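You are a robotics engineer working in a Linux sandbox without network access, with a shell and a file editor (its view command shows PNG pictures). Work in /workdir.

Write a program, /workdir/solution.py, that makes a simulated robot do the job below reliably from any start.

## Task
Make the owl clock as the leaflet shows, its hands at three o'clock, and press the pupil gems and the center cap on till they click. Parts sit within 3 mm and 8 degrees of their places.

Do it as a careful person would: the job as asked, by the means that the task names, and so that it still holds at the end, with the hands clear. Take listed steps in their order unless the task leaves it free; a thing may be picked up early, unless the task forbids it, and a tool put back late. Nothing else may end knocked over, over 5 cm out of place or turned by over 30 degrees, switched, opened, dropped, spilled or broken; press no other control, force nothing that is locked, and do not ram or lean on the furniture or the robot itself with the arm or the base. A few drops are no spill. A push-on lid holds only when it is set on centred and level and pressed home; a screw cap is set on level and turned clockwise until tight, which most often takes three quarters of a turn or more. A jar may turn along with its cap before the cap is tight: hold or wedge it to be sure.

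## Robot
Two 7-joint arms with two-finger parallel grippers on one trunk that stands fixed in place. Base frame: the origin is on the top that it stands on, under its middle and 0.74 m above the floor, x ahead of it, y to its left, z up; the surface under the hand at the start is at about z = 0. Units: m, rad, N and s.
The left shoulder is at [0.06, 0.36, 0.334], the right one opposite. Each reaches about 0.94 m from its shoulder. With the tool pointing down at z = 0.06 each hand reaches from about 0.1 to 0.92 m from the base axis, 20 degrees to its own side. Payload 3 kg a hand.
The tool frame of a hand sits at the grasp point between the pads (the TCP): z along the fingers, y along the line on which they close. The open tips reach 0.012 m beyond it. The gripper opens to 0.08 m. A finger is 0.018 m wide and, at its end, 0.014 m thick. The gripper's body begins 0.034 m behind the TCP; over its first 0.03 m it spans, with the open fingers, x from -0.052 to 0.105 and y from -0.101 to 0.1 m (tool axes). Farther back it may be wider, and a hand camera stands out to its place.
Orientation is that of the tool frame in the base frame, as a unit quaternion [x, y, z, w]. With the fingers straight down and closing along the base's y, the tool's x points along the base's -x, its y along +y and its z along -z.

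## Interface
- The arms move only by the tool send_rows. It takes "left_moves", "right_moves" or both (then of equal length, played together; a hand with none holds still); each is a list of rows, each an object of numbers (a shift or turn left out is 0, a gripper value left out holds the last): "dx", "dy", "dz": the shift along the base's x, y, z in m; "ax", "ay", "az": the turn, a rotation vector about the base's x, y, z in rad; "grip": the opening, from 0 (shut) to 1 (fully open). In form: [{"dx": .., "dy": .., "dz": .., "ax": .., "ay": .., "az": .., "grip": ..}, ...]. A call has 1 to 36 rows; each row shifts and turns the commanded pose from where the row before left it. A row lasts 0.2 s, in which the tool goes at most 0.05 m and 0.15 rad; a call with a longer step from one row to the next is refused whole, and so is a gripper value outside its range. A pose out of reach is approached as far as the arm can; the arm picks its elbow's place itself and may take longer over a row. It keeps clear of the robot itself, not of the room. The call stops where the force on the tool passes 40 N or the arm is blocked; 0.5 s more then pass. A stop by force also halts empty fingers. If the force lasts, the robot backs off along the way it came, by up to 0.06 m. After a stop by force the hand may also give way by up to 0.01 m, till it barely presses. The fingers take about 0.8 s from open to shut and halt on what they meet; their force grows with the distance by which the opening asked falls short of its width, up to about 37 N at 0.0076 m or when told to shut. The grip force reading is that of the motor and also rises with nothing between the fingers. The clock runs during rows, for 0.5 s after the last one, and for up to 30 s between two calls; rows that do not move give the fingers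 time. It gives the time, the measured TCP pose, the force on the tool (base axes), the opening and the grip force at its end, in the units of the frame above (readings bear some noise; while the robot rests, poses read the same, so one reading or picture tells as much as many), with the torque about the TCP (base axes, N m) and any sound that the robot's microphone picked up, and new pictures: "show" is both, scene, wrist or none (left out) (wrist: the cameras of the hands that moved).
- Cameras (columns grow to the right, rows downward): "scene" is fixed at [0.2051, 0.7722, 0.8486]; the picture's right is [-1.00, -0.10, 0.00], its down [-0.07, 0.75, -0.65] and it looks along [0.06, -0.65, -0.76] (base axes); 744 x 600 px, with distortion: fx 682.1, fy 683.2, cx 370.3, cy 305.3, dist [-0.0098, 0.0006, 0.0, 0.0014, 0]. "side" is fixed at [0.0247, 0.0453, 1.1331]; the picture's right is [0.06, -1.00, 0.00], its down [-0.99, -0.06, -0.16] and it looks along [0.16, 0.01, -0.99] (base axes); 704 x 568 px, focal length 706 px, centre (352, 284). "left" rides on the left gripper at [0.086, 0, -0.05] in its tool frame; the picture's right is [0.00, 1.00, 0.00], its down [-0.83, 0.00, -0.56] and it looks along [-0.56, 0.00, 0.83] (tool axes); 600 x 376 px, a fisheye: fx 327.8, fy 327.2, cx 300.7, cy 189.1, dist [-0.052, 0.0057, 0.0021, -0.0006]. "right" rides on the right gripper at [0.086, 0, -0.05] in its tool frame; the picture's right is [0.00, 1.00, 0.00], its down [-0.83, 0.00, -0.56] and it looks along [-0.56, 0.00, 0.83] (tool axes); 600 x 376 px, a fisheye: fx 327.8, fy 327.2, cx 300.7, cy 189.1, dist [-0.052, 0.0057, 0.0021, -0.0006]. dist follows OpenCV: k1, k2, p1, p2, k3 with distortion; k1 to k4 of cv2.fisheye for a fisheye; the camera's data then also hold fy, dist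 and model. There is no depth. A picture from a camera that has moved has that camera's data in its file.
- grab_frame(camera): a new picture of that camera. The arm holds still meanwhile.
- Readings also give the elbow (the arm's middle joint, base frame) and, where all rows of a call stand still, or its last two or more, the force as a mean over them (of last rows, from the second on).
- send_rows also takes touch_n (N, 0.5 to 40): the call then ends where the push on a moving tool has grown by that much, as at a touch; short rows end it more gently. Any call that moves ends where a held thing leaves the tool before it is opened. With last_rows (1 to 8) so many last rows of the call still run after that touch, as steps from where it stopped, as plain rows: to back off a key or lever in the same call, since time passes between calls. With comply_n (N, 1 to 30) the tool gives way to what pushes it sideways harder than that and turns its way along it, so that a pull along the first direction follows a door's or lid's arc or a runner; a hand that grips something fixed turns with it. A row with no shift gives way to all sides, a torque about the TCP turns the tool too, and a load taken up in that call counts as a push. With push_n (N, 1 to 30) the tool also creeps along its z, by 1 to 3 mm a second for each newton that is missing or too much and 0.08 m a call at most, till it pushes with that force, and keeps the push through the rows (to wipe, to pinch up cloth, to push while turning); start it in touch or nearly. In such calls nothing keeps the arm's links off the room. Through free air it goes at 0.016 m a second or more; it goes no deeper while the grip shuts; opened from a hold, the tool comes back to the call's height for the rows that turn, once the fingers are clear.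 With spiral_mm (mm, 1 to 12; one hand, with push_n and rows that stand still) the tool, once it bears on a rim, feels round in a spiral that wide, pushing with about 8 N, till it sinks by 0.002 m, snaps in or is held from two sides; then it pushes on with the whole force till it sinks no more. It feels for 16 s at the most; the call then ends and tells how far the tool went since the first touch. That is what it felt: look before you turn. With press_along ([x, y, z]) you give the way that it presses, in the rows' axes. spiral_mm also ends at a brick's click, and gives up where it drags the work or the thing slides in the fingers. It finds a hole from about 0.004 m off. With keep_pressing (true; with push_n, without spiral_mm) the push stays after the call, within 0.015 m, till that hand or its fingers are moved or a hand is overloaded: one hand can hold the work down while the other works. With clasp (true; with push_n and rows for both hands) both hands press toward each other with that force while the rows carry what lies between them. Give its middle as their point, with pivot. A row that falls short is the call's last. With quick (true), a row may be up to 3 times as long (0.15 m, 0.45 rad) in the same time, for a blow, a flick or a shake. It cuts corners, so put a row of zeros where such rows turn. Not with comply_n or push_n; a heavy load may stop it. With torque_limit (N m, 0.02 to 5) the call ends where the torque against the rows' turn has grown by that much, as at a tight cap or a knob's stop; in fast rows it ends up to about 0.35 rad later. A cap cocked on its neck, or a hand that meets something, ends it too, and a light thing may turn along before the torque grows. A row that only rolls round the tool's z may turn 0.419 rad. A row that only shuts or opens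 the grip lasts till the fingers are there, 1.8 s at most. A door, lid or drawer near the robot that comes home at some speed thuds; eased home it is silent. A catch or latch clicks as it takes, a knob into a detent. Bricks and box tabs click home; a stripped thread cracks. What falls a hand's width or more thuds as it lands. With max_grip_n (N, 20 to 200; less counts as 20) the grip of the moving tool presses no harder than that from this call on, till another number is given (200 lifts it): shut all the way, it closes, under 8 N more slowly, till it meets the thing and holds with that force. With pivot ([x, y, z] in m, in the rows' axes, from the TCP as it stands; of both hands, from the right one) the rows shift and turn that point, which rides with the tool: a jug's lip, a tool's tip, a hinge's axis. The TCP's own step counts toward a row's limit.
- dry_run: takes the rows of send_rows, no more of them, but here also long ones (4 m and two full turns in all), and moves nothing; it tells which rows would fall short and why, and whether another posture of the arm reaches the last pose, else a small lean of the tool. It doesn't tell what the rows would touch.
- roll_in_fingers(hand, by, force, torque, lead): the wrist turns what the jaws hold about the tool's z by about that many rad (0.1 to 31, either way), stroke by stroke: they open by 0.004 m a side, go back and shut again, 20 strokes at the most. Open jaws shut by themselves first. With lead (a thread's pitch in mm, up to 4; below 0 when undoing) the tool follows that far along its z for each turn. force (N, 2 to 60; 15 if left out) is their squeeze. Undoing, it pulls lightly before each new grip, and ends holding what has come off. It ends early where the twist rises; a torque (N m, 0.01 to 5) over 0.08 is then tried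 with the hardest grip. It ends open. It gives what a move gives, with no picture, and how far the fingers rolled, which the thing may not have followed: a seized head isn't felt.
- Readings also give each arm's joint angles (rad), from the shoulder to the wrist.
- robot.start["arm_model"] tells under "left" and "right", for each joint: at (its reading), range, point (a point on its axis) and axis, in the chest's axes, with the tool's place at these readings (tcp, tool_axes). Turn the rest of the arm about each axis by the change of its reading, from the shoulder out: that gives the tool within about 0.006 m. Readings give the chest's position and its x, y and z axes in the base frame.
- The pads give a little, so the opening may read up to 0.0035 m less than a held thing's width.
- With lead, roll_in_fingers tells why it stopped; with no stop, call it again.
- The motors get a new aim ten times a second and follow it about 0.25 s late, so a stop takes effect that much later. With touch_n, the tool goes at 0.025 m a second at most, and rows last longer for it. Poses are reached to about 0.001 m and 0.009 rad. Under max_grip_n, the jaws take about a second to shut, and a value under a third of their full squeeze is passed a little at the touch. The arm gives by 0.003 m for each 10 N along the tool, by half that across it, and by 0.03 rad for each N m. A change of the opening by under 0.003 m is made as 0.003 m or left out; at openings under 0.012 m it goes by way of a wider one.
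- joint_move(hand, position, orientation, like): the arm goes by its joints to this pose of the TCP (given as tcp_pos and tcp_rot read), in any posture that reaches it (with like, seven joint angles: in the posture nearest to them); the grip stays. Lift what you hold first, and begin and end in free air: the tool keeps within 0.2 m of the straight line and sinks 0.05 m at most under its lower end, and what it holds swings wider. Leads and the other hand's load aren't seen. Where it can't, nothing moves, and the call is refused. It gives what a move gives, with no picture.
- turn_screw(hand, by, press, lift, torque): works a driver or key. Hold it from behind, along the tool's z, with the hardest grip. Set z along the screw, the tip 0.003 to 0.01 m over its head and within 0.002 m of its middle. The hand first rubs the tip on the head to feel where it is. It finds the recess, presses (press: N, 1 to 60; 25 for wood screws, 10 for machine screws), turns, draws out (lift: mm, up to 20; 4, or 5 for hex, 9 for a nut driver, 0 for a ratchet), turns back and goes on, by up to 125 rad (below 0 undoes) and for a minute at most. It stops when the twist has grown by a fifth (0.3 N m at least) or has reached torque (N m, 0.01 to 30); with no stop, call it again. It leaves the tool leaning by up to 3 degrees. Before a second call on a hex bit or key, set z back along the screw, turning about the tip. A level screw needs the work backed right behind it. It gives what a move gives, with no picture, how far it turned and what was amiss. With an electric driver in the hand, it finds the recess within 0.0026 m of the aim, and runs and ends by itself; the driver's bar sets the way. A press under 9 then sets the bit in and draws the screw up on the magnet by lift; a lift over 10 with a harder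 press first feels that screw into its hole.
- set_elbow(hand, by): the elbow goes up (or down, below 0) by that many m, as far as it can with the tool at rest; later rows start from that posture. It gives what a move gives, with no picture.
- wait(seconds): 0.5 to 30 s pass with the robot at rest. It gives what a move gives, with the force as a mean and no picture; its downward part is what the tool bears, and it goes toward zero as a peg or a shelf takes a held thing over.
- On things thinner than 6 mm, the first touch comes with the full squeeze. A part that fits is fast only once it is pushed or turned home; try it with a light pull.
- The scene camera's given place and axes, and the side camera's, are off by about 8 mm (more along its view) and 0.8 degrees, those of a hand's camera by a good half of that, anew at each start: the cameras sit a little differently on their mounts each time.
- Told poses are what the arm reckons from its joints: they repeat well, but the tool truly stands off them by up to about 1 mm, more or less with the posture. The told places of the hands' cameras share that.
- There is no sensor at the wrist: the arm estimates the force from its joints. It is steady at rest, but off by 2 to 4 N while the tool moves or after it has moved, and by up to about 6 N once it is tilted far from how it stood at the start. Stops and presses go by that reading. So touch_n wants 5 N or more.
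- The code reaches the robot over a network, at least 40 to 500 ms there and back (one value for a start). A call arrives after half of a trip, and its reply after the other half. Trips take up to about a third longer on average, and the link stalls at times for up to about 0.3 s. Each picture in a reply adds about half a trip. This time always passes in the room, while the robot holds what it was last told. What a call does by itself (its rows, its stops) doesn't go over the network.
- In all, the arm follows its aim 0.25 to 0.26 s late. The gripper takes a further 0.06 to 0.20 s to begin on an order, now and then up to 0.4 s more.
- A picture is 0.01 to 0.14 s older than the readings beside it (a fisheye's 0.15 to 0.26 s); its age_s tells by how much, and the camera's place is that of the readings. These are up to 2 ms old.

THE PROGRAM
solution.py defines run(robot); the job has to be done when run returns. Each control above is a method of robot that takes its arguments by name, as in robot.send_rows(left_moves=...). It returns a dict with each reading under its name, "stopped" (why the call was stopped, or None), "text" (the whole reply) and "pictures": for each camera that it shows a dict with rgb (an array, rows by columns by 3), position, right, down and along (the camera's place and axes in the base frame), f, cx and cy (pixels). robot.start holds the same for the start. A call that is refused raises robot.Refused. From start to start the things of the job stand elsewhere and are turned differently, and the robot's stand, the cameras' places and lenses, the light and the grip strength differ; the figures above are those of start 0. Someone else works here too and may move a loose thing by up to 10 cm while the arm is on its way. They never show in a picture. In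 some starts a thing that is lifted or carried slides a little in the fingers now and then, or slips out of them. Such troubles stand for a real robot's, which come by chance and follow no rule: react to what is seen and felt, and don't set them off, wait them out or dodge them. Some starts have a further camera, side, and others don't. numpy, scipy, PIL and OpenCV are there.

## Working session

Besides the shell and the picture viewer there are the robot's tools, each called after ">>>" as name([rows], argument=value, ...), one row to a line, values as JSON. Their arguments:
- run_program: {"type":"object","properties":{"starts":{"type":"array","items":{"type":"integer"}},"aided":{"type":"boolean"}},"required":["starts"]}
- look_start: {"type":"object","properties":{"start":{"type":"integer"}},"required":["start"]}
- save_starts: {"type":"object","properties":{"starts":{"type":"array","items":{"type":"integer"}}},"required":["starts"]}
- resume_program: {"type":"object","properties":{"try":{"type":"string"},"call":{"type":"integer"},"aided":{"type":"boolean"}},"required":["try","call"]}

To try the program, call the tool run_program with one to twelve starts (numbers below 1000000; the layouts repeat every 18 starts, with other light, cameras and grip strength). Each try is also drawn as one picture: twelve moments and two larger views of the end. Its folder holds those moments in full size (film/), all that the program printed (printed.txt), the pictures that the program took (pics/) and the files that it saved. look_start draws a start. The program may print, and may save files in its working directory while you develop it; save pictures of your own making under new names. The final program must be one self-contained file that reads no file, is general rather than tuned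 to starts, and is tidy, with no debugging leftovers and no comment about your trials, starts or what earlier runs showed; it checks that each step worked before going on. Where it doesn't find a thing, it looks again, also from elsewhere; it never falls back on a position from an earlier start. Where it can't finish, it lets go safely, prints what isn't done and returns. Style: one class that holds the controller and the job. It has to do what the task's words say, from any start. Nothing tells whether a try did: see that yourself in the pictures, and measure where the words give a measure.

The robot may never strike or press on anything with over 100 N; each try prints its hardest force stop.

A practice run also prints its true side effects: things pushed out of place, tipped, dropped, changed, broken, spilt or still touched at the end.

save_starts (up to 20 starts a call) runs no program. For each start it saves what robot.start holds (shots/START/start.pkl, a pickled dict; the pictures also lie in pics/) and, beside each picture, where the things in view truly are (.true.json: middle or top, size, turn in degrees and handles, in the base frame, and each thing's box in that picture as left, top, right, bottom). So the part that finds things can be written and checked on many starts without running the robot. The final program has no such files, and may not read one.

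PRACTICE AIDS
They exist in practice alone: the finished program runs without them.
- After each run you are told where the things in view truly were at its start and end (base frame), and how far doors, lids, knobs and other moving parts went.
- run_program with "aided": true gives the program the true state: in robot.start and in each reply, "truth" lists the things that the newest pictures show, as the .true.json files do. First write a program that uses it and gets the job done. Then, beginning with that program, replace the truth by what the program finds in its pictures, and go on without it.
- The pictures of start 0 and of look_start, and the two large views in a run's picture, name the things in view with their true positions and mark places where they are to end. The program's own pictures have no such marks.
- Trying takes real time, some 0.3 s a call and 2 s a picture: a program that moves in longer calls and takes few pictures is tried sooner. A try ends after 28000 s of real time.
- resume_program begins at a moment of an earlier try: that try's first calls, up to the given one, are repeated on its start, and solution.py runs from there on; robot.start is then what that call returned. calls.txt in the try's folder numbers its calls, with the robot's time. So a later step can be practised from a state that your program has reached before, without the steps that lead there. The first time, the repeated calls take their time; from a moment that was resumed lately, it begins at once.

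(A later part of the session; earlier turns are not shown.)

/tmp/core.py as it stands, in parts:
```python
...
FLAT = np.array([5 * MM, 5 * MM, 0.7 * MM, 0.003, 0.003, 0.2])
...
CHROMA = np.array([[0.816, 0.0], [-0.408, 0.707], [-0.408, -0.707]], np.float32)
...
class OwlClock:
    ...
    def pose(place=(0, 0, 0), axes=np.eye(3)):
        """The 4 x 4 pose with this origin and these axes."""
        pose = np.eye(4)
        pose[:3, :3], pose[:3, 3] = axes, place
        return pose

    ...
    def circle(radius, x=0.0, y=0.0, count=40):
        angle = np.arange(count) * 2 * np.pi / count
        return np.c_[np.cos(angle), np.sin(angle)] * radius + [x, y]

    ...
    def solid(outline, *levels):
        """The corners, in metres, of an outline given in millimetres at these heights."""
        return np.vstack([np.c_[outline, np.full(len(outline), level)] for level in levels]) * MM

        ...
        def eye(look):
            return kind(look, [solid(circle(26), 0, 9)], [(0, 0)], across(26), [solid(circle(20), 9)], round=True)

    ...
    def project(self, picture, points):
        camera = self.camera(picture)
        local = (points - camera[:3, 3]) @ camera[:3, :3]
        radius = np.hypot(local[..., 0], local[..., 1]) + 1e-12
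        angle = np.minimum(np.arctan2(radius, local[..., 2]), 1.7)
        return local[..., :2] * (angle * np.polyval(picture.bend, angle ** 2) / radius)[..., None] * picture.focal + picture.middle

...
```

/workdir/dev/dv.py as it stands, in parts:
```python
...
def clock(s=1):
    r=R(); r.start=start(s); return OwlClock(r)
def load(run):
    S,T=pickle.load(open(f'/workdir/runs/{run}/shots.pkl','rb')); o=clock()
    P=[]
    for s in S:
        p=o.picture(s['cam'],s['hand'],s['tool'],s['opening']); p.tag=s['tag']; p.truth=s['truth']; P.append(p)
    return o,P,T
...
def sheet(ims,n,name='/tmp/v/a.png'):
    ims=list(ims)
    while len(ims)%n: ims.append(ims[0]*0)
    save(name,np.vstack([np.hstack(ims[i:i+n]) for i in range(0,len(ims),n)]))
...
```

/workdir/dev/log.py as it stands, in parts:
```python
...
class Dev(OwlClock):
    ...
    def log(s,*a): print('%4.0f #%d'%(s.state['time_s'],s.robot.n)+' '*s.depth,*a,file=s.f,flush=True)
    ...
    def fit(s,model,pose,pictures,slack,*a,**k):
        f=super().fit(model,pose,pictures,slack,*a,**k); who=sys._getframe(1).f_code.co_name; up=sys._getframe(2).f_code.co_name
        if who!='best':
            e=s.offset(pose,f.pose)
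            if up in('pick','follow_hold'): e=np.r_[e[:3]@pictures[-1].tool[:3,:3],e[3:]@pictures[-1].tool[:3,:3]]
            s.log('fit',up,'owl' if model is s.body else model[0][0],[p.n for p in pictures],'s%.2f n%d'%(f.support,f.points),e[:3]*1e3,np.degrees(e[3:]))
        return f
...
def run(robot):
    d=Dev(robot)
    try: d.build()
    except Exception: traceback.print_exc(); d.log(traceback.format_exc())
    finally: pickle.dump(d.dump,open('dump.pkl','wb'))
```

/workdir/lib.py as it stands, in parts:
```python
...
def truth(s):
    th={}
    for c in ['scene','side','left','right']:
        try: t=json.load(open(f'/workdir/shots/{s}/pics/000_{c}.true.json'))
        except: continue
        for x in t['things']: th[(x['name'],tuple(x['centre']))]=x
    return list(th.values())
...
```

```bash
cd /workdir && wc runs/008_start3/log.txt && tail -150 runs/008_start3/log.txt | cut -c1-200 && cat dev/dv.py dev/t_plan.py
```

```text
  547  9560 52825 runs/008_start3/log.txt
 451 #361   send r True {'touch_n': 12} z73.3 [0.  0.7 0.3] [-0.3 -0.2  0.4] F [ 1.5 -0.5 -0.9] w17.2
 451 #362   REPLY send_rows None {"right joints allow a turn about the tool's z of": [2.269, -4.887]}
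 452 #362   send r True {'touch_n': 12} z67.6 [ 0.1 -0.1 -0.4] [ 0.1  0.3 -0.1] F [0.2 0.5 0.7] w17.2
 452 #363   REPLY send_rows None {"right joints allow a turn about the tool's z of": [2.269, -4.887]}
 453 #363   send r True {'touch_n': 10} z57.7 [ 0.2 -0.2  1.9] [-0.2  0.  -0.1] F [ 2.5 -0.2  3. ] w17.2
 453 #364   REPLY send_rows None {'left_mean force': [-0.12, -0.47, 0.29], 'right_mean force': [-4.39, -6.7, 25.44], "right joints allow a turn about the tool's z of": [2.269, -4.887], 'heard': 'snap'
 453 #364   TEXT time_s: 455.9 / right joints allow a turn about the tool's z of: [2.269, -4.887] / heard: snap
 456 #364   send r False {'push_n': 28, 'press_along': [0, 0, -1]} z55.5 [0. 0. 0.] [0. 0. 0.] F [-5.5 -5.7 28.9] w17.2
 456 #365   REPLY send_rows None {'left_mean force': [-0.35, -0.42, 0.29], 'right_mean force': [1.36, -0.46, -0.97], "right joints allow a turn about the tool's z of": [2.269, -4.887]}
 458 #365   send r True 0.3550000000000001 z55.4 [-0.2 -0.5 -0.1] [ 0.1 -0.1  0.1] F [ 1.3 -0.3 -1.2] w28.1
 458 #366   REPLY send_rows None {"right joints allow a turn about the tool's z of": [2.269, -4.887]}
 460 #366   send r False  z93.9 [ -1.3  -0.9 -11.6] [-0.2  0.1 -0.2] F [ 0.8 -0.3 -2.1] w28.1
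 460 #366  PUT_ON plan(right final=True cost 0.9 g0.5 w18 z[-0.0, 0.0, -1.0] yaw79>15 put[398.  14.  58.]) -> True
 461 #368   fit seated owl [86] s0.99 n261 [-0.4 -0.5 -0.1] [-0.  -0.  -0.2]
 461 #368   fit seated dark [86] s0.95 n71 [ 0.1  0.1 -0.9] [-0.1  3.8 -0. ]
 461 #368  SEATED gem[399.5  14.2  40.7] h-45 l0 -> True
 461 #368 DO_STEP gem -> True
 461 #369    REPLY send_rows None {"right joints allow a turn about the tool's z of": [1.571, -4.887]}
 470 #375   RECOGNISE -> fit s0.66 True
 470 #375  INSPECT gem[ 374.1 -234.4    8.8] h70 l0 -> True
 470 #375  PLAN gem[ 374.1 -234.4    8.8] h70 l0 -> plan(left final=True cost 0.9 g0.5 w18 z[-0.0, -0.0, -1.0] yaw-65>-0 put[397. -55.  57.])
 482 #380   REPLY send_rows None {'left_mean force': [0.42, 0.62, -0.2], 'right_mean force': [1.74, 0.65, -0.87], "left joints allow a turn about the tool's z of": [4.014, -2.618]}
 484 #380   send l True 0.3549999999999999 z114.6 [-0.3  0.3 -0.4] [ 0.1  0.1 -0.1] F [ 0.4  0.6 -0.2] w28.1
 484 #381   REPLY send_rows None {"left joints allow a turn about the tool's z of": [4.014, -2.618]}
 486 #383   fit pick dark [89] s0.51 n35 [-1.3  0.8  1.1] [-0.  0. -0.]
 486 #384   REPLY send_rows None {"left joints allow a turn about the tool's z of": [4.014, -2.618]}
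 488 #384   send l True {'touch_n': 12} z47.2 [ 0.   0.4 -0.2] [ 0.   0.1 -0.1] F [-0.4  0.8 -0.5] w28.1
 489 #386   fit pick dark [89, 90] s0.56 n85 [-0.6 -0.   1.4] [-0.  0.  0.]
 489 #387   REPLY send_rows None {"left joints allow a turn about the tool's z of": [4.189, -2.618]}
 491 #387   send l True {'touch_n': 12} z21.9 [-0.  -0.  -0.1] [0.  0.1 0.4] F [-1.9  1.   0.6] w28.1
 492 #389   fit pick dark [89, 90, 91] s0.53 n132 [-0.5 -0.1  1.8] [-0.  0. -0.]
 492 #389   fit pick dark [91] s0.58 n56 [-0.7  0.1 -0. ] [-0.1  0.1  0. ]
 492 #390   REPLY send_rows None {'left_mean force': [-1.97, 1.04, 0.56], 'right_mean force': [1.82, 0.6, -0.89], "left joints allow a turn about the tool's z of": [4.189, -2.618]}
 493 #390   send l True 0.0 z21.8 [-0.  -0.  -0.2] [0.  0.1 0.4] F [-2.   1.   0.5] w14.4
 494 #392   fit pick dark [92] s0.81 n35 [-1.  -0.9 -0. ] [-0.   0.1 -0. ]
 494 #393   REPLY send_rows None {"left joints allow a turn about the tool's z of": [4.014, -2.618]}
 496 #394   REPLY send_rows None {"left joints allow a turn about the tool's z of": [4.014, -2.618]}
 497 #394  PICK gem[ 375.7 -236.3    7. ] h70 l0 -> True
 499 #396   REPLY send_rows None {"left joints allow a turn about the tool's z of": [5.236, -1.745]}
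 501 #398    fit follow_hold dark [93] s0.43 n18 [ 0. -0.  0.] [-0. -0.  0.]
 501 #398    fit follow_hold dark [93] s0.84 n36 [-1.5  0.2  1.2] [ 0.2 -6.  -0. ]
 501 #398   FOLLOW_HOLD pic93 -> 0.0028348142644338647
 501 #398   fit put_on owl [93] s0.99 n263 [0.5 0.4 0.2] [-0.  -0.  -0.2]
 501 #399   REPLY send_rows None {"left joints allow a turn about the tool's z of": [5.236, -1.92]}
 503 #401    fit follow_hold dark [94] s0.69 n29 [0. 0. 0.] [ 0. -0.  0.]
 503 #401    fit follow_hold dark [94] s0.72 n31 [ 1.   0.1 -1.2] [ 0.1 -4.4 -0. ]
 503 #401   FOLLOW_HOLD pic94 -> 0.0
 503 #401   fit put_on owl [93, 94] s0.98 n505 [0.1 0.  0.1] [-0.  -0.1  0. ]
 503 #402   REPLY send_rows None {"left joints allow a turn about the tool's z of": [5.236, -1.92]}
 504 #402   send l True {'touch_n': 12} z73.9 [ 0.6  0.1 -1. ] [-0.1  0.   0.1] F [-0.3  0.9  0.7] w14.3
 504 #403   REPLY send_rows None {"left joints allow a turn about the tool's z of": [5.236, -1.92]}
 505 #403   send l True {'touch_n': 12} z70.6 [-0.4 -0.1  0.7] [-0.1  0.   0.1] F [-0.1  0.4 -0.1] w14.3
 505 #404   REPLY send_rows stopped in row 5 (left hand): the force on the tool changed by as much as was asked; the commanded pose now lies on the row's line, as far along as the tool got {"left join
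 507 #404   send l False {'touch_n': 10} z64.1 [ 0.7 -0.6  6.4] [ 0.3  0.2 -0.4] F [0.5 0.6 0.3] w14.3
 507 #405   REPLY send_rows None {'left_mean force': [-5.55, 5.19, 22.28], 'right_mean force': [1.82, 0.63, -0.87], "left joints allow a turn about the tool's z of": [5.236, -1.92]}
 507 #405   TEXT time_s: 509.5 / left joints allow a turn about the tool's z of: [5.236, -1.92]
 510 #405   send l False {'push_n': 28, 'press_along': [0, 0, -1]} z56.0 [0. 0. 0.] [0. 0. 0.] F [-5.1  7.4 26.7] w14.6
 510 #406   REPLY send_rows None {'left_mean force': [-1.84, 1.13, 0.59], 'right_mean force': [1.32, 0.63, -0.93], "left joints allow a turn about the tool's z of": [5.236, -1.92]}
 511 #406   send l True 0.3549999999999999 z56.1 [0.1 0.2 0.1] [0. 0. 0.] F [-2.2  1.   0.3] w28.6
 511 #407   REPLY send_rows None {"left joints allow a turn about the tool's z of": [5.236, -1.92]}
 513 #407   send l False  z94.0 [ -1.8   0.9 -12. ] [ 0.6  0.6 -0. ] F [-0.7  0.  -1.3] w28.6
 513 #407  PUT_ON plan(left final=True cost 0.9 g0.5 w18 z[-0.0, -0.0, -1.0] yaw-65>-0 put[397. -55.  57.]) -> True
 514 #409   fit seated owl [95] s0.98 n267 [-0.   0.1  0.2] [ 0.  -0.1  0. ]
 514 #409   fit seated dark [95] s0.29 n22 [ 0.1  0.3 -1.1] [-3.7  0.9 -0. ]
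 514 #409  SEATED gem[399.7 -56.   39.7] h134 l1 -> False
 514 #410    REPLY send_rows None {"left joints allow a turn about the tool's z of": [5.061, -1.396]}
 527 #419   FORGET gem[399.7 -56.   39.7] h134 l1 -> None
 527 #419  INSPECT gem[399.7 -56.   39.7] h134 l1 -> False
 531 #422   fit keep_track owl [99] s0.89 n270 [0.4 0.  0.2] [0. 0. 0.]
 531 #422   RECOGNISE -> fit s0.37 True
 531 #422   RECOGNISE -> fit s0.00 True
 531 #422   RECOGNISE -> fit s0.21 True
 531 #422   RECOGNISE -> fit s0.21 True
 531 #422   RECOGNISE -> fit s1.00 True
 531 #422  SEARCH gem -> None
 540 #428   RECOGNISE -> fit s1.00 True
 540 #428   fit keep_track owl [101] s0.95 n173 [-0.6 -0.8 -0.2] [ 0.  -0.1  0. ]
 540 #428  INSPECT gem[309.4 179.5   8.6] h168 l0 -> True
 540 #428  PLAN gem[309.4 179.5   8.6] h168 l0 -> plan(right final=True cost 0.9 g0.5 w18 z[0.0, -0.0, -1.0] yaw78>-1 put[398. -56.  57.])
 551 #434   REPLY send_rows None {'left_mean force': [0.54, -0.83, -0.37], 'right_mean force': [1.62, 0.24, -0.28], "right joints allow a turn about the tool's z of": [2.793, -4.014]}
 552 #434   send r True 0.3550000000000004 z114.5 [ 0.  -0.4 -0.5] [-0.2  0.  -0.3] F [ 1.7  0.3 -0.3] w28.1
 552 #435   REPLY send_rows None {"right joints allow a turn about the tool's z of": [2.793, -4.014]}
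 554 #437   fit pick dark [102] s0.95 n63 [0.2 0.2 0.5] [0. 0. 0.]
 554 #438   REPLY send_rows None {"right joints allow a turn about the tool's z of": [2.793, -4.014]}
 556 #438   send r True {'touch_n': 12} z48.2 [0.4 0.2 0.2] [-0.1  0.   0.3] F [ 1.7 -0.5 -0.5] w28.1
 557 #440   fit pick dark [102, 103] s0.98 n143 [-0.4  0.   0.9] [0. 0. 0.]
 557 #441   REPLY send_rows None {"right joints allow a turn about the tool's z of": [2.793, -4.014]}
 559 #441   send r True {'touch_n': 12} z22.0 [-0.2 -0.  -0.5] [0.4 0.1 0.3] F [ 1.7  0.8 -0.4] w28.1
 560 #443   fit pick dark [102, 103, 104] s0.96 n227 [-0.2  0.1  1.1] [0.  0.1 0. ]
 560 #443   fit pick dark [104] s0.92 n84 [-0.3  0.1  0. ] [0.  0.2 0. ]
 560 #444   REPLY send_rows None {'left_mean force': [0.66, -0.51, -0.5], 'right_mean force': [1.73, 0.82, -0.47], "right joints allow a turn about the tool's z of": [2.793, -4.014]}
 562 #444   send r True 0.0 z21.8 [-0.3  0.1 -0.7] [0.4 0.1 0.3] F [ 1.7  0.8 -0.4] w17.6
 563 #446   fit pick dark [105] s1.00 n51 [-0.3  1.3  0. ] [0.  0.1 0. ]
 563 #447   REPLY send_rows None {"right joints allow a turn about the tool's z of": [2.793, -4.014]}
 564 #448   REPLY send_rows None {"right joints allow a turn about the tool's z of": [2.793, -4.014]}
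 565 #448  PICK gem[309.2 180.1   7.5] h168 l0 -> True
 567 #450   REPLY send_rows None {"right joints allow a turn about the tool's z of": [1.396, -5.061]}
 569 #452    fit follow_hold dark [106] s0.48 n24 [ 0. -0.  0.] [-0.  -0.1 -0. ]
 569 #452    fit follow_hold dark [106] s0.71 n36 [-0.3 -0.3 -0. ] [-0.2 -4.7  0. ]
 569 #452   FOLLOW_HOLD pic106 -> 0.0016714524780880396
 569 #452   fit put_on owl [106] s0.99 n268 [-0.1  0.5 -0.1] [-0.   0.   0.1]
 569 #453   REPLY send_rows None {"right joints allow a turn about the tool's z of": [2.094, -5.061]}
 572 #455    fit follow_hold dark [107] s0.74 n37 [ 0. -0.  0.] [-0. -0.  0.]
 572 #455    fit follow_hold dark [107] s0.86 n44 [-0.1 -0.2  0.2] [-0.2 -0.3  0. ]
 572 #455   FOLLOW_HOLD pic107 -> 0.0
 572 #455   fit put_on owl [106, 107] s0.99 n505 [-0.  -0.  -0.2] [-0. -0. -0.]
 572 #456   REPLY send_rows None {"right joints allow a turn about the tool's z of": [2.094, -5.061]}
 573 #456   send r True {'touch_n': 12} z73.1 [ 0.2 -0.2  0.7] [ 0.   0.3 -0.4] F [2.  0.1 1.4] w17.6
 573 #457   REPLY send_rows stopped in row 1 (right hand): the force on the tool changed by as much as was asked; the commanded pose now lies on the row's line, as far along as the tool got {"right jo
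 574 #457   send r False {'touch_n': 12} z71.6 [0.6 0.9 4.2] [-0.3  0.1  0.2] F [ 1.2  0.3 -0.1] w17.6
 574 #458   REPLY send_rows stopped in row 4 (right hand): the force on the tool changed by as much as was asked; the commanded pose now lies on the row's line, as far along as the tool got {"right jo
 575 #458   send r False {'touch_n': 10} z69.9 [ 0.7  0.3 14.7] [-0.3 -0.  -0.2] F [ 2.  -0.1 -0.5] w17.6
 575 #459   REPLY send_rows None {"right joints allow a turn about the tool's z of": [1.571, -5.061]}
 576 #460   REPLY send_rows None {"right joints allow a turn about the tool's z of": [1.571, -5.061]}
 578 #462    fit follow_hold dark [108] s0.71 n36 [-0. -0. -0.] [-0.   0.1  0. ]
 578 #462    fit follow_hold dark [108] s0.88 n44 [ 0.4 -0.2  0. ] [-0.2  5.7  0. ]
 578 #462   FOLLOW_HOLD pic108 -> 0.0020476076710455276
 578 #462   fit put_on owl [108] s0.99 n276 [-0.1 -0.1 -0.1] [-0. -0. -0.]
 578 #463   REPLY send_rows None {"right joints allow a turn about the tool's z of": [2.094, -5.236]}
 581 #465    fit follow_hold dark [109] s0.68 n34 [-0. -0. -0.] [-0.   0.1 -0. ]
 581 #465    fit follow_hold dark [109] s0.70 n35 [-0.5 -0.1  0.1] [-0.2  0.8  0. ]
 581 #465   FOLLOW_HOLD pic109 -> 0.0
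 581 #465   fit put_on owl [108, 109] s0.98 n510 [-0.  0. -0.] [-0. -0. -0.]
 581 #466   REPLY send_rows None {"right joints allow a turn about the tool's z of": [2.094, -5.236]}
 582 #466   send r True {'touch_n': 12} z73.0 [ 0.6 -0.2  0.4] [-0.1  0.2 -0.4] F [ 1.3  0.  -1. ] w17.6
 582 #467   REPLY send_rows None {"right joints allow a turn about the tool's z of": [2.094, -5.236]}
 583 #467   send r True {'touch_n': 12} z69.8 [0.1 0.1 2.2] [-0.  -0.3  0.1] F [ 1.5 -1.7  5.1] w17.6
 583 #468   REPLY send_rows stopped in row 3 (right hand): the force on the tool changed by as much as was asked; the commanded pose now lies on the row's line, as far along as the tool got {"right jo
 584 #468   send r False {'touch_n': 10} z69.7 [ 0.5  0.4 14.3] [-0.  -0.3  0.1] F [ 0.6 -0.3  0.9] w17.5
 584 #469   REPLY send_rows None {"right joints allow a turn about the tool's z of": [2.094, -5.236]}
 585 #470   REPLY send_rows None {"right joints allow a turn about the tool's z of": [1.396, -5.061]}
 587 #472    fit follow_hold dark [110] s0.92 n44 [-0. -0. -0.] [-0.  0.  0.]
 587 #472    fit follow_hold dark [110] s0.90 n43 [ 0.2 -0.3 -0.2] [-0.2  0.6  0. ]
 587 #472   FOLLOW_HOLD pic110 -> 0.0
 587 #472   fit put_on owl [110] s0.99 n269 [ 0.1 -0.4  0. ] [-0. -0. -0.]
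 587 #473   REPLY send_rows None {"right joints allow a turn about the tool's z of": [2.094, -5.236]}
 589 #475    fit follow_hold dark [111] s0.70 n35 [-0. -0. -0.] [-0.   0.1 -0. ]
 589 #475    fit follow_hold dark [111] s0.69 n33 [-0.6 -0.1  0.4] [-0.2  1.4 -0. ]
 589 #475   FOLLOW_HOLD pic111 -> 0.0
 589 #475   fit put_on owl [110, 111] s0.98 n506 [ 0.   0.3 -0.1] [-0. -0.  0.]
 589 #476   REPLY send_rows None {"right joints allow a turn about the tool's z of": [2.094, -5.236]}
 590 #476   send r True {'touch_n': 12} z72.2 [ 0.  -0.  -0.3] [-0.   0.   0.1] F [ 1.8 -0.6 -1. ] w17.5
 590 #477   REPLY send_rows stopped in row 1 (right hand): the force on the tool changed by as much as was asked; the commanded pose now lies on the row's line, as far along as the tool got {"right jo
 592 #477   send r False {'touch_n': 12} z69.7 [-0.2  0.1  2.2] [-0.   0.2 -0.3] F [ 0.8 -1.3 -0.2] w17.5
 592 #478   REPLY send_rows stopped in row 3 (right hand): the force on the tool changed by as much as was asked; the commanded pose now lies on the row's line, as far along as the tool got {"right jo
 593 #478   send r False {'touch_n': 10} z69.6 [ 0.2  0.4 14.3] [-0.   0.  -0.3] F [ 1.2 -0.3 -0.1] w17.5
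 593 #479   REPLY send_rows None {"right joints allow a turn about the tool's z of": [2.094, -5.236]}
 594 #479  PUT_ON plan(right final=True cost 0.9 g0.5 w18 z[0.0, -0.0, -1.0] yaw78>-1 put[398. -56.  57.]) -> False
 594 #479 DO_STEP gem -> False
 594 #480 REPLY send_rows None {"right joints allow a turn about the tool's z of": [1.396, -4.538]}
# dev helpers on top of the production core
import sys,os; sys.path[:0]=['/workdir','/tmp']
os.system('cd /workdir; cat src/[0-8]*.py > /tmp/core.py')
from lib import *
from core import *
import core
np.set_printoptions(precision=2,suppress=True,linewidth=170)
class R: pass
def clock(s=1):
    r=R(); r.start=start(s); return OwlClock(r)
def load(run):
    S,T=pickle.load(open(f'/workdir/runs/{run}/shots.pkl','rb')); o=clock()
    P=[]
    for s in S:
        p=o.picture(s['cam'],s['hand'],s['tool'],s['opening']); p.tag=s['tag']; p.truth=s['truth']; P.append(p)
    return o,P,T
def overlay(o,p,model,pose,k=3,crop=None,reach=2,blind=None,gam=0.8):
    b=o.blind(p) if blind is None else blind
    pts,n,e=o.edges(p,model,pose,reach,b); uv=o.project(p,pts)
    im=(255*(p.rgb/255)**gam).astype(np.uint8)
    if crop: 
        c=o.project(p,pose[:3,3]); M=np.array([[k,0,crop/2-k*c[0]],[0,k,crop/2-k*c[1]]]); size=(crop,crop)
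    else: M=np.array([[k,0,0],[0,k,0]],float); size=(int(600*k),int(376*k))
    im=cv2.warpAffine(im,M,size,flags=cv2.INTER_CUBIC); bb=cv2.warpAffine(b,M,size)
    im[(cv2.dilate(bb,np.ones((3,3)))-bb)>0]=(0,120,255)
    for u,nn,ee in zip(uv,n,e):
        ok=abs(ee-u@nn)<1; x=M@[*u,1]
        if 0<=x[0]<size[0]-1 and 0<=x[1]<size[1]-1: im[int(x[1]):int(x[1])+2,int(x[0]):int(x[0])+2]=(0,255,0) if ok else (255,255,255)
    return im
def sheet(ims,n,name='/tmp/v/a.png'):
    ims=list(ims)
    while len(ims)%n: ims.append(ims[0]*0)
    save(name,np.vstack([np.hstack(ims[i:i+n]) for i in range(0,len(ims),n)]))
RUNS=['005_start1','007_start8','007_start6','007_start17','007_start10','007_start5']
from shape_parts import *
import time
NM={'wing':'owl wing','foot':'owl foot','beak':'owl beak','yellow eye':'yellow eye disc','teal eye':'teal eye disc','gem':'pupil gem','hour hand':'hour hand','minute hand':'minute hand','cap':'center cap'}
MN={v:k for k,v in NM.items()}
def world(s):
    o=clock(s); T=truth(s); b=np.array([t for t in T if 'body' in t['name']][0]['centre']); lf=[t for t in T if 'leaflet' in t['name']][0]['centre']
    o.owl=o.pose([b[0]-0.035,b[1],0.034]); o.board=Record(solids=[o.solid(o.box(-160,160,-330,330),0)],pose=o.pose([*b[:2],0.009])); o.wall=b[1]-0.71; o.leaflet=lf[1]+np.array([-.22,.22])
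    for t in T:
        if t['name'] not in MN: continue
        k=o.kinds[MN[t['name']]]; X=tpose(o,t); X[2,3]=o.level(np.array(t['centre']))
        if t['tilt']>1:
            c=np.array(t['centre']); v=np.vstack(k.solids); m=(v.min(0)+v.max(0))/2; a=np.radians(t['tilt']); Z=o.turn(z=np.radians(t['yaw']+90))
            if t['tilt']>80: R=o.turn(z=np.radians(t['yaw']+180))@o.turn(y=0.15)@o.turn(x=-a if s==1 else a)
            else: R=(o.turn(y=-a) if c[0]<0.17 else o.turn(x=-a*np.sign(c[1]-b[1])))@Z
            X=o.pose(c-R@m,R); X[2,3]-=o.placed(X,v)[:,2].min()
        o.parts.append(Record(name=MN[t['name']],kind=k,pose=X,flat=t['tilt']<=1,fitted=False))
    return o
if __name__=='__main__':
  for s in map(int,sys.argv[1:]):
    o=world(s); out=''; t0=time.time()
    for step in STEPS:
        goal=o.owl@o.seat(step); part=min([p for p in o.parts if p.name==step[0] and not p.fitted],key=lambda p:np.linalg.norm(p.pose[:3,3]-goal[:3,3]))
        out+=' '+step[0][:4]+':'
        for n in range(3):
            p=o.plan(part,step,2+2*n)
            if p is None: out+='NONE(%d)'%len(o.grasps(part)); break
            o.active=p.hand; out+=p.hand[0]+('' if p.final else 's')+('%.1f'%p.cost if p.cost>1 else '')
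            if p.final: break
            X=p.put@p.grasp.hold; part.pose=o.pose([*X[:2,3],0.009],o.turn(z=o.heading(X))); part.flat=True; out+='>'
        part.pose=goal; part.fitted=True
    print(s,'%.0fs'%(time.time()-t0),out,flush=True)
```

View /workdir/start0/pics/000_scene.png

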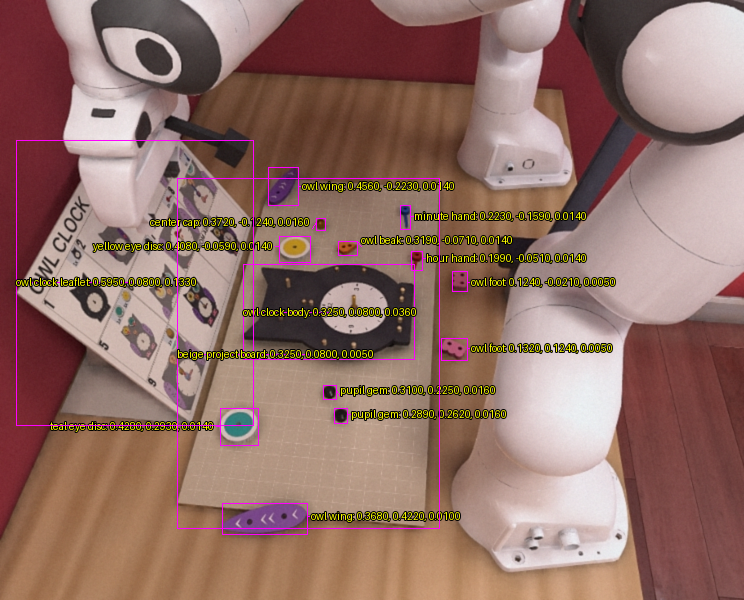

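```bash
cd /workdir && cat >> dev/dv.py <<'EOF'
def dump(run):
    import glob
    d=glob.glob(f'/workdir/runs/{run}*')[0] if not run.startswith('/') else run
    class U(pickle.Unpickler):
        def find_class(s,m,n): return super().find_class(m,n)
    D=U(open(d+'/dump.pkl','rb')).load(); o=clock(int(d.split('start')[-1])%18)
    for p in D: p.rgb=p.rgb.astype(np.float32)
    return o,D
def restore(o,p):
    st=p.state; o.owl=st['owl']; o.mount=dict(st['mount']); o.gains=dict(st['gains']); o.leaflet=st['leaflet']; o.wall=st['wall']; o.board=st['board']
    o.parts=[Record(kind=o.kinds[x['name']],**x) for x in st['parts']]; o.held=o.parts[st['held'][0]] if st['held'] else None
def crop(o,p,x,k=4,size=300,gam=0.6):
    c=o.project(p,np.array(x)); M=np.array([[k,0,size/2-k*c[0]],[0,k,size/2-k*c[1]]])
    return cv2.warpAffine((255*(p.rgb/255)**gam).astype(np.uint8),M,(size,size),flags=cv2.INTER_CUBIC)
EOF
cat > /tmp/t1.py <<'EOF'
import sys; sys.path.insert(0,'/workdir/dev')
from dv import *
o,D=dump('008_start3')
ims=[]
for n,x in ((87,(.374,-.234,.016)),(88,(.374,-.234,.016)),(91,(.374,-.234,.016)),(92,(.374,-.234,.016)),(100,(.309,.18,.016)),(102,(.309,.18,.016)),(104,(.309,.18,.016)),(105,(.309,.18,.016)),(86,(.3995,.014,.05)),(95,(.3995,-.056,.05)),(99,(.3995,.014,.05)),(107,(.3995,-.056,.07))):
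    p=D[n]; restore(o,p); ims.append(crop(o,p,x))
    c=o.project(p,np.array(x)).astype(int); patch=p.rgb[c[1]-6:c[1]+7,c[0]-6:c[0]+7].reshape(-1,3)
    m=np.median(patch,0); print(n,p.by,m,np.linalg.norm(np.log(m*o.gains[p.hand]+6)@CHROMA))
sheet(ims,4)
print([ (t['name'],t['centre'],t.get('size')) for t in D[-1].truth if 'gem' in t['name'] or 'cap' in t['name']])
EOF
rm -f /tmp/v/a.png; python3 /tmp/t1.py
```

```text
87 look [108.  66.  16.] 1.0812647
88 look [122.  79.  22.] 0.98890543
91 pick [111.  70.  17.] 1.1075505
92 pick [114.  72.  17.] 1.1278694
100 look [28. 20. 22.] 0.13101709
102 pick [29. 18. 19.] 0.18527178
104 pick [22. 14. 14.] 0.16632475
105 pick [18. 12. 11.] 0.15137652
86 do_step [28. 15. 15.] 0.2786137
95 do_step [116.  76.  21.] 1.0193002
99 look [48. 41. 39.] 0.036855772
107 put_on [21. 12. 13.] 0.212113
[('pupil gem', [0.399, 0.013, 0.05], [0.019, 0.019, 0.013]), ('pupil gem', [0.397, -0.056, 0.073], [0.019, 0.019, 0.013]), ('center cap', [0.398, -0.054, 0.05], [0.016, 0.016, 0.014])]
```

View /tmp/v/a.png

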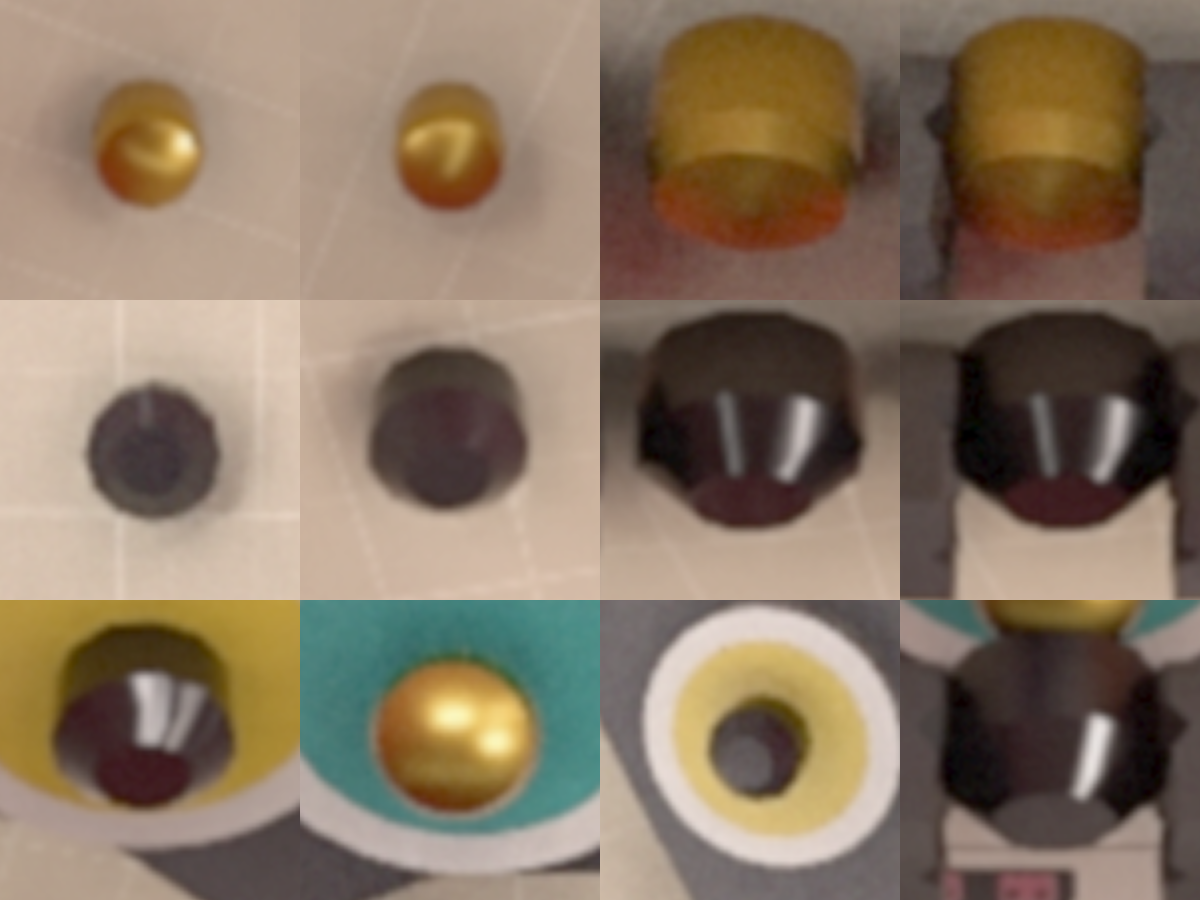

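```bash
cd /workdir && cat > /tmp/t1.py <<'EOF'
import sys; sys.path.insert(0,'/workdir/dev')
from dv import *
o,D=dump('008_start3')
def score(model,sets):
    tot=0;n=0;dz=[]
    for ids,x in sets:
        P=[D[i] for i in ids]; restore(o,P[-1])
        f=o.fit(model,o.pose(x),P,FLAT*[1,1,0.01,1,1,0.01],(6,3,2))
        m=np.concatenate(f.misses); m=m[np.abs(m)<100]
        tot+=np.minimum(m**2,2).sum(); n+=len(m)
        g=o.fit(model,f.pose,P,FLAT*[1,1,5,1,1,0.01],(3,2)); dz.append(g.pose[2,3]-x[2])
    return tot/n,np.array(dz)*1e3
from scipy.optimize import minimize
G=[(i,p.by) for i,p in enumerate(D) if 76<i<106]; print(G)
for i in (80,81,82): print([ (x['name'],x['pose'][:3,3]) for x in D[i].state['parts'] if x['name']=='gem'])
g1=[x['pose'][:3,3] for x in D[81].state['parts'] if x['name']=='gem'][0]
sets=[((100,101,102,103,104),(.3092,.1801,.009))]
def gem(v): return [("dark",[np.vstack([o.solid(o.circle(v[0]),0),o.solid(o.circle(v[1]),v[2]),o.solid(o.circle(v[3]),v[4])])])]
v=np.array([9,9.25,9.1,5.3,13.2]); print(score(gem(v),sets))
r=minimize(lambda v:score(gem(v),sets)[0],v,method='Nelder-Mead',options=dict(maxfev=150,initial_simplex=np.vstack([v,v-0.7*np.eye(5)])))
print(r.x,score(gem(r.x),sets))
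def cap(v): return [("gold",[np.vstack([o.solid(o.circle(v[0]),0),o.solid(o.circle(v[0]),v[1]),o.solid(o.circle(v[2]),v[3]),o.solid(o.circle(v[4]),v[5]),o.solid(o.circle(2),v[6])])])]
sets=[((87,88,89,90,91),(.3745,-.2345,.009))]
v=np.array([7.8,9,7,12.1,5,13.7,14.3]); print(score(cap(v),sets))
r=minimize(lambda v:score(cap(v),sets)[0],v,method='Nelder-Mead',options=dict(maxfev=200,initial_simplex=np.vstack([v,v-0.5*np.eye(7)])))
print(r.x,score(cap(r.x),sets))
EOF
python3 /tmp/t1.py; grep -n "fit pick" runs/008_start3/log.txt | cut -c1-110 | head -42
```

```text
[(77, 'do_step'), (78, 'look'), (79, 'look'), (80, 'pick'), (81, 'pick'), (82, 'pick'), (83, 'pick'), (84, 'put_on'), (85, 'put_on'), (86, 'do_step'), (87, 'look'), (88, 'look'), (89, 'pick'), (90, 'pick'), (91, 'pick'), (92, 'pick'), (93, 'put_on'), (94, 'put_on'), (95, 'do_step'), (96, 'look'), (97, 'look'), (98, 'look'), (99, 'look'), (100, 'look'), (101, 'look'), (102, 'pick'), (103, 'pick'), (104, 'pick'), (105, 'pick')]
[('gem', array([ 0.37, -0.24,  0.01])), ('gem', array([0.29, 0.12, 0.01]))]
[('gem', array([ 0.37, -0.24,  0.01])), ('gem', array([0.29, 0.12, 0.01]))]
[('gem', array([ 0.37, -0.24,  0.01])), ('gem', array([0.29, 0.12, 0.01]))]
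(np.float64(0.1507757745474267), array([-1.18]))
[ 8.77  9.23  8.67  5.01 13.07] (np.float64(0.10567961861596968), array([-0.72]))
(np.float64(0.21500117655288467), array([-0.62]))
[ 7.76  8.76  7.01 12.31  4.74 13.46 14.54] (np.float64(0.14424154559164487), array([-0.82]))
35:  91 #56   fit pick purple [15] s0.91 n149 [ 0.1 -0.2  0.3] [-0. -0.  0.]
38:  94 #59   fit pick purple [15, 16] s0.89 n296 [-0.   0.   0.3] [-0.1  0.   0.1]
41:  97 #62   fit pick purple [15, 16, 17] s0.88 n449 [0.  0.  0.3] [-0.1  0.   0. ]
42:  97 #62   fit pick purple [17] s0.86 n149 [ 0.   0.1 -0. ] [-0.  0.  0.]
45: 100 #65   fit pick purple [18] s0.86 n133 [ 0.8  0.  -0.1] [ 0.1 -0.   0.7]
81: 148 #99   fit pick purple [24] s0.95 n157 [-0.2  0.4  0.2] [-0.  -0.   0.2]
84: 151 #102   fit pick purple [24, 25] s0.94 n319 [ 0.  -0.1  0.3] [-0.  -0.   0.2]
87: 154 #105   fit pick purple [24, 25, 26] s0.92 n480 [0.  0.1 0.3] [-0.  -0.   0.2]
88: 154 #105   fit pick purple [26] s0.88 n160 [0.  0.2 0. ] [-0.  0. -0.]
91: 157 #108   fit pick purple [27] s0.87 n140 [ 0.3 -1.  -0. ] [-0.1 -0.1  1. ]
127: 191 #137   fit pick pink [33] s0.95 n159 [0.2 0.2 0. ] [0.  0.  0.1]
130: 194 #140   fit pick pink [33, 34] s0.96 n350 [ 0.1 -0.   0.1] [ 0.  -0.   0.1]
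133: 197 #143   fit pick pink [33, 34, 35] s0.95 n546 [-0.   0.1  0.1] [0.  0.1 0. ]
134: 197 #143   fit pick pink [35] s0.95 n202 [-0.1  0.2  0. ] [-0.   0.1 -0.1]
137: 200 #146   fit pick pink [36] s0.97 n141 [-0.   0.6  0. ] [0.1 0.  0.6]
190: 251 #188   fit pick pink [44] s0.98 n166 [ 0.3 -0.3 -0.1] [-0.   0.  -0.2]
193: 254 #191   fit pick pink [44, 45] s0.98 n344 [-0.1  0.2  0.2] [ 0.  0. -0.]
196: 257 #194   fit pick pink [44, 45, 46] s0.99 n534 [-0.1  0.   0.3] [0.1 0.1 0. ]
197: 257 #194   fit pick pink [46] s0.98 n188 [-0.1  0.1  0. ] [0.1 0.1 0.1]
200: 260 #197   fit pick pink [47] s1.00 n146 [-0.1  0.6 -0. ] [-0.1  0.2  1.8]
236: 304 #228   fit pick orange [53] s0.97 n141 [-0.3 -0.4  0.2] [ 0.  -0.   0.3]
239: 307 #231   fit pick orange [53, 54] s0.95 n298 [-0.2 -0.1  0.3] [ 0.  -0.   0.4]
242: 310 #234   fit pick orange [53, 54, 55] s0.93 n456 [-0.2  0.1  0.6] [ 0.  -0.1  0.3]
243: 310 #234   fit pick orange [55] s0.88 n155 [-0.1  0.2  0. ] [-0.  -0.   0.1]
246: 312 #237   fit pick orange [56] s0.95 n130 [-0.5  0.1  0. ] [-0.1 -0.2 -0. ]
282: 344 #265   fit pick yellow [62] s1.00 n141 [ 0.2  0.  -0.1] [ 0. -0.  0.]
285: 347 #268   fit pick yellow [62, 63] s0.97 n277 [ 0.   0.1 -0.3] [ 0.1 -0.   0. ]
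288: 350 #271   fit pick yellow [62, 63, 64] s0.94 n408 [ 0.   0.1 -0.2] [ 0.  -0.1 -0. ]
289: 350 #271   fit pick yellow [64] s0.88 n129 [ 0.1  0.1 -0. ] [ 0.  -0.1 -0. ]
292: 353 #274   fit pick yellow [65] s0.89 n131 [-0.  -0.2  0. ] [ 0.1 -0.1 -0. ]
328: 384 #302   fit pick teal [71] s0.91 n129 [-0.  -0.1 -0.1] [ 0. -0.  0.]
331: 387 #305   fit pick teal [71, 72] s0.92 n262 [ 0.   0.1 -0.2] [-0.  -0.1  0. ]
334: 390 #308   fit pick teal [71, 72, 73] s0.91 n394 [-0.   0.1 -0.3] [ 0.  -0.1  0. ]
335: 390 #308   fit pick teal [73] s0.89 n131 [-0.3  0.1 -0. ] [-0.  -0.2 -0. ]
338: 393 #311   fit pick teal [74] s0.89 n131 [ 0.5  0.  -0. ] [-0.  0. -0.]
373: 432 #342   fit pick dark [80] s1.00 n66 [0.3 0.2 0.5] [-0.  0. -0.]
376: 436 #345   fit pick dark [80, 81] s0.97 n142 [-0.4  0.   1. ] [-0.  0. -0.]
379: 438 #348   fit pick dark [80, 81, 82] s0.98 n216 [-0.3  0.   1.2] [-0.  0.  0.]
380: 438 #348   fit pick dark [82] s0.97 n71 [-0.5  0.1  0. ] [-0.1  0.   0. ]
383: 441 #351   fit pick dark [83] s1.00 n49 [-0.4  1.1 -0. ] [ 0.1 -0.  -0. ]
422: 486 #383   fit pick dark [89] s0.51 n35 [-1.3  0.8  1.1] [-0.  0. -0.]
425: 489 #386   fit pick dark [89, 90] s0.56 n85 [-0.6 -0.   1.4] [-0.  0.  0.]
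```

```bash
cd /workdir && cat > /tmp/t1.py <<'EOF'
import sys; sys.path.insert(0,'/workdir/dev')
from dv import *
for s in (1,9,12,15,17,5):
    print(s)
    for t in truth(s):
        if t['name'] in ('owl clock leaflet',): continue
        if 'body' in t['name'] or t['centre'][0]<0.19 or t['tilt']>1 or t['centre'][0]>0.47 or s==12: print('   ',t['name'],t['centre'],'yaw',t['yaw'],'tilt',t['tilt'])
ims=[]
from PIL import Image
for s in (1,9,12,15):
    ims.append(np.array(Image.open(f'/workdir/shots/{s}/pics/000_scene.png').convert('RGB')))
sheet(ims,2)
EOF
rm -f /tmp/v/a.png; python3 /tmp/t1.py
```

```text
1
    owl clock body [0.325, -0.02, 0.036] yaw -90.0 tilt 0
    owl foot [0.127, 0.018, 0.005] yaw 95.0 tilt 0
    owl foot [0.188, 0.272, 0.014] yaw -166.0 tilt 0
    hour hand [0.153, -0.195, 0.006] yaw 85.0 tilt 90
9
    owl clock body [0.325, 0.08, 0.036] yaw -90.0 tilt 0
    owl foot [0.137, 0.205, 0.005] yaw 138.0 tilt 0
    hour hand [0.164, -0.053, 0.014] yaw 105.0 tilt 0
    minute hand [0.077, -0.094, 0.005] yaw 40.0 tilt 0
12
    owl clock body [0.325, 0.18, 0.036] yaw -90.0 tilt 0
    owl wing [0.343, 0.457, 0.014] yaw 89.0 tilt 0
    yellow eye disc [0.442, 0.022, 0.014] yaw -32.0 tilt 0
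    owl foot [0.112, 0.073, 0.005] yaw 98.0 tilt 0
    owl wing [0.401, -0.138, 0.014] yaw 139.0 tilt 0
    teal eye disc [0.437, 0.353, 0.014] yaw -148.0 tilt 0
    owl foot [0.166, 0.177, 0.014] yaw -125.0 tilt 0
    owl beak [0.319, 0.03, 0.014] yaw -70.0 tilt 0
    hour hand [0.204, 0.025, 0.014] yaw -120.0 tilt 0
    minute hand [0.162, -0.063, 0.014] yaw 19.0 tilt 0
    pupil gem [0.273, 0.363, 0.016] yaw -56.0 tilt 0
    pupil gem [0.31, 0.38, 0.016] yaw -90.0 tilt 0
    center cap [0.32, -0.025, 0.016] yaw -90.0 tilt 0
    beige project board [0.325, 0.18, 0.005] yaw -90.0 tilt 0
15
    owl clock body [0.325, 0.08, 0.036] yaw -90.0 tilt 0
    owl foot [0.047, 0.22, 0.005] yaw 69.0 tilt 0
    minute hand [0.166, -0.1, 0.014] yaw 134.0 tilt 0
17
    owl clock body [0.325, 0.08, 0.036] yaw -90.0 tilt 0
    owl wing [0.359, 0.411, 0.013] yaw 13.0 tilt 10
    owl foot [0.082, 0.186, 0.005] yaw 98.0 tilt 0
    minute hand [0.279, -0.269, 0.006] yaw 170.0 tilt 90
5
    owl clock body [0.325, 0.08, 0.036] yaw -90.0 tilt 0
    owl foot [0.035, 0.223, 0.005] yaw -54.0 tilt 0
    owl foot [0.138, 0.24, 0.005] yaw -41.0 tilt 0
    hour hand [0.178, -0.049, 0.014] yaw 102.0 tilt 0
    minute hand [0.153, -0.135, 0.01] yaw 50.0 tilt 17
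```

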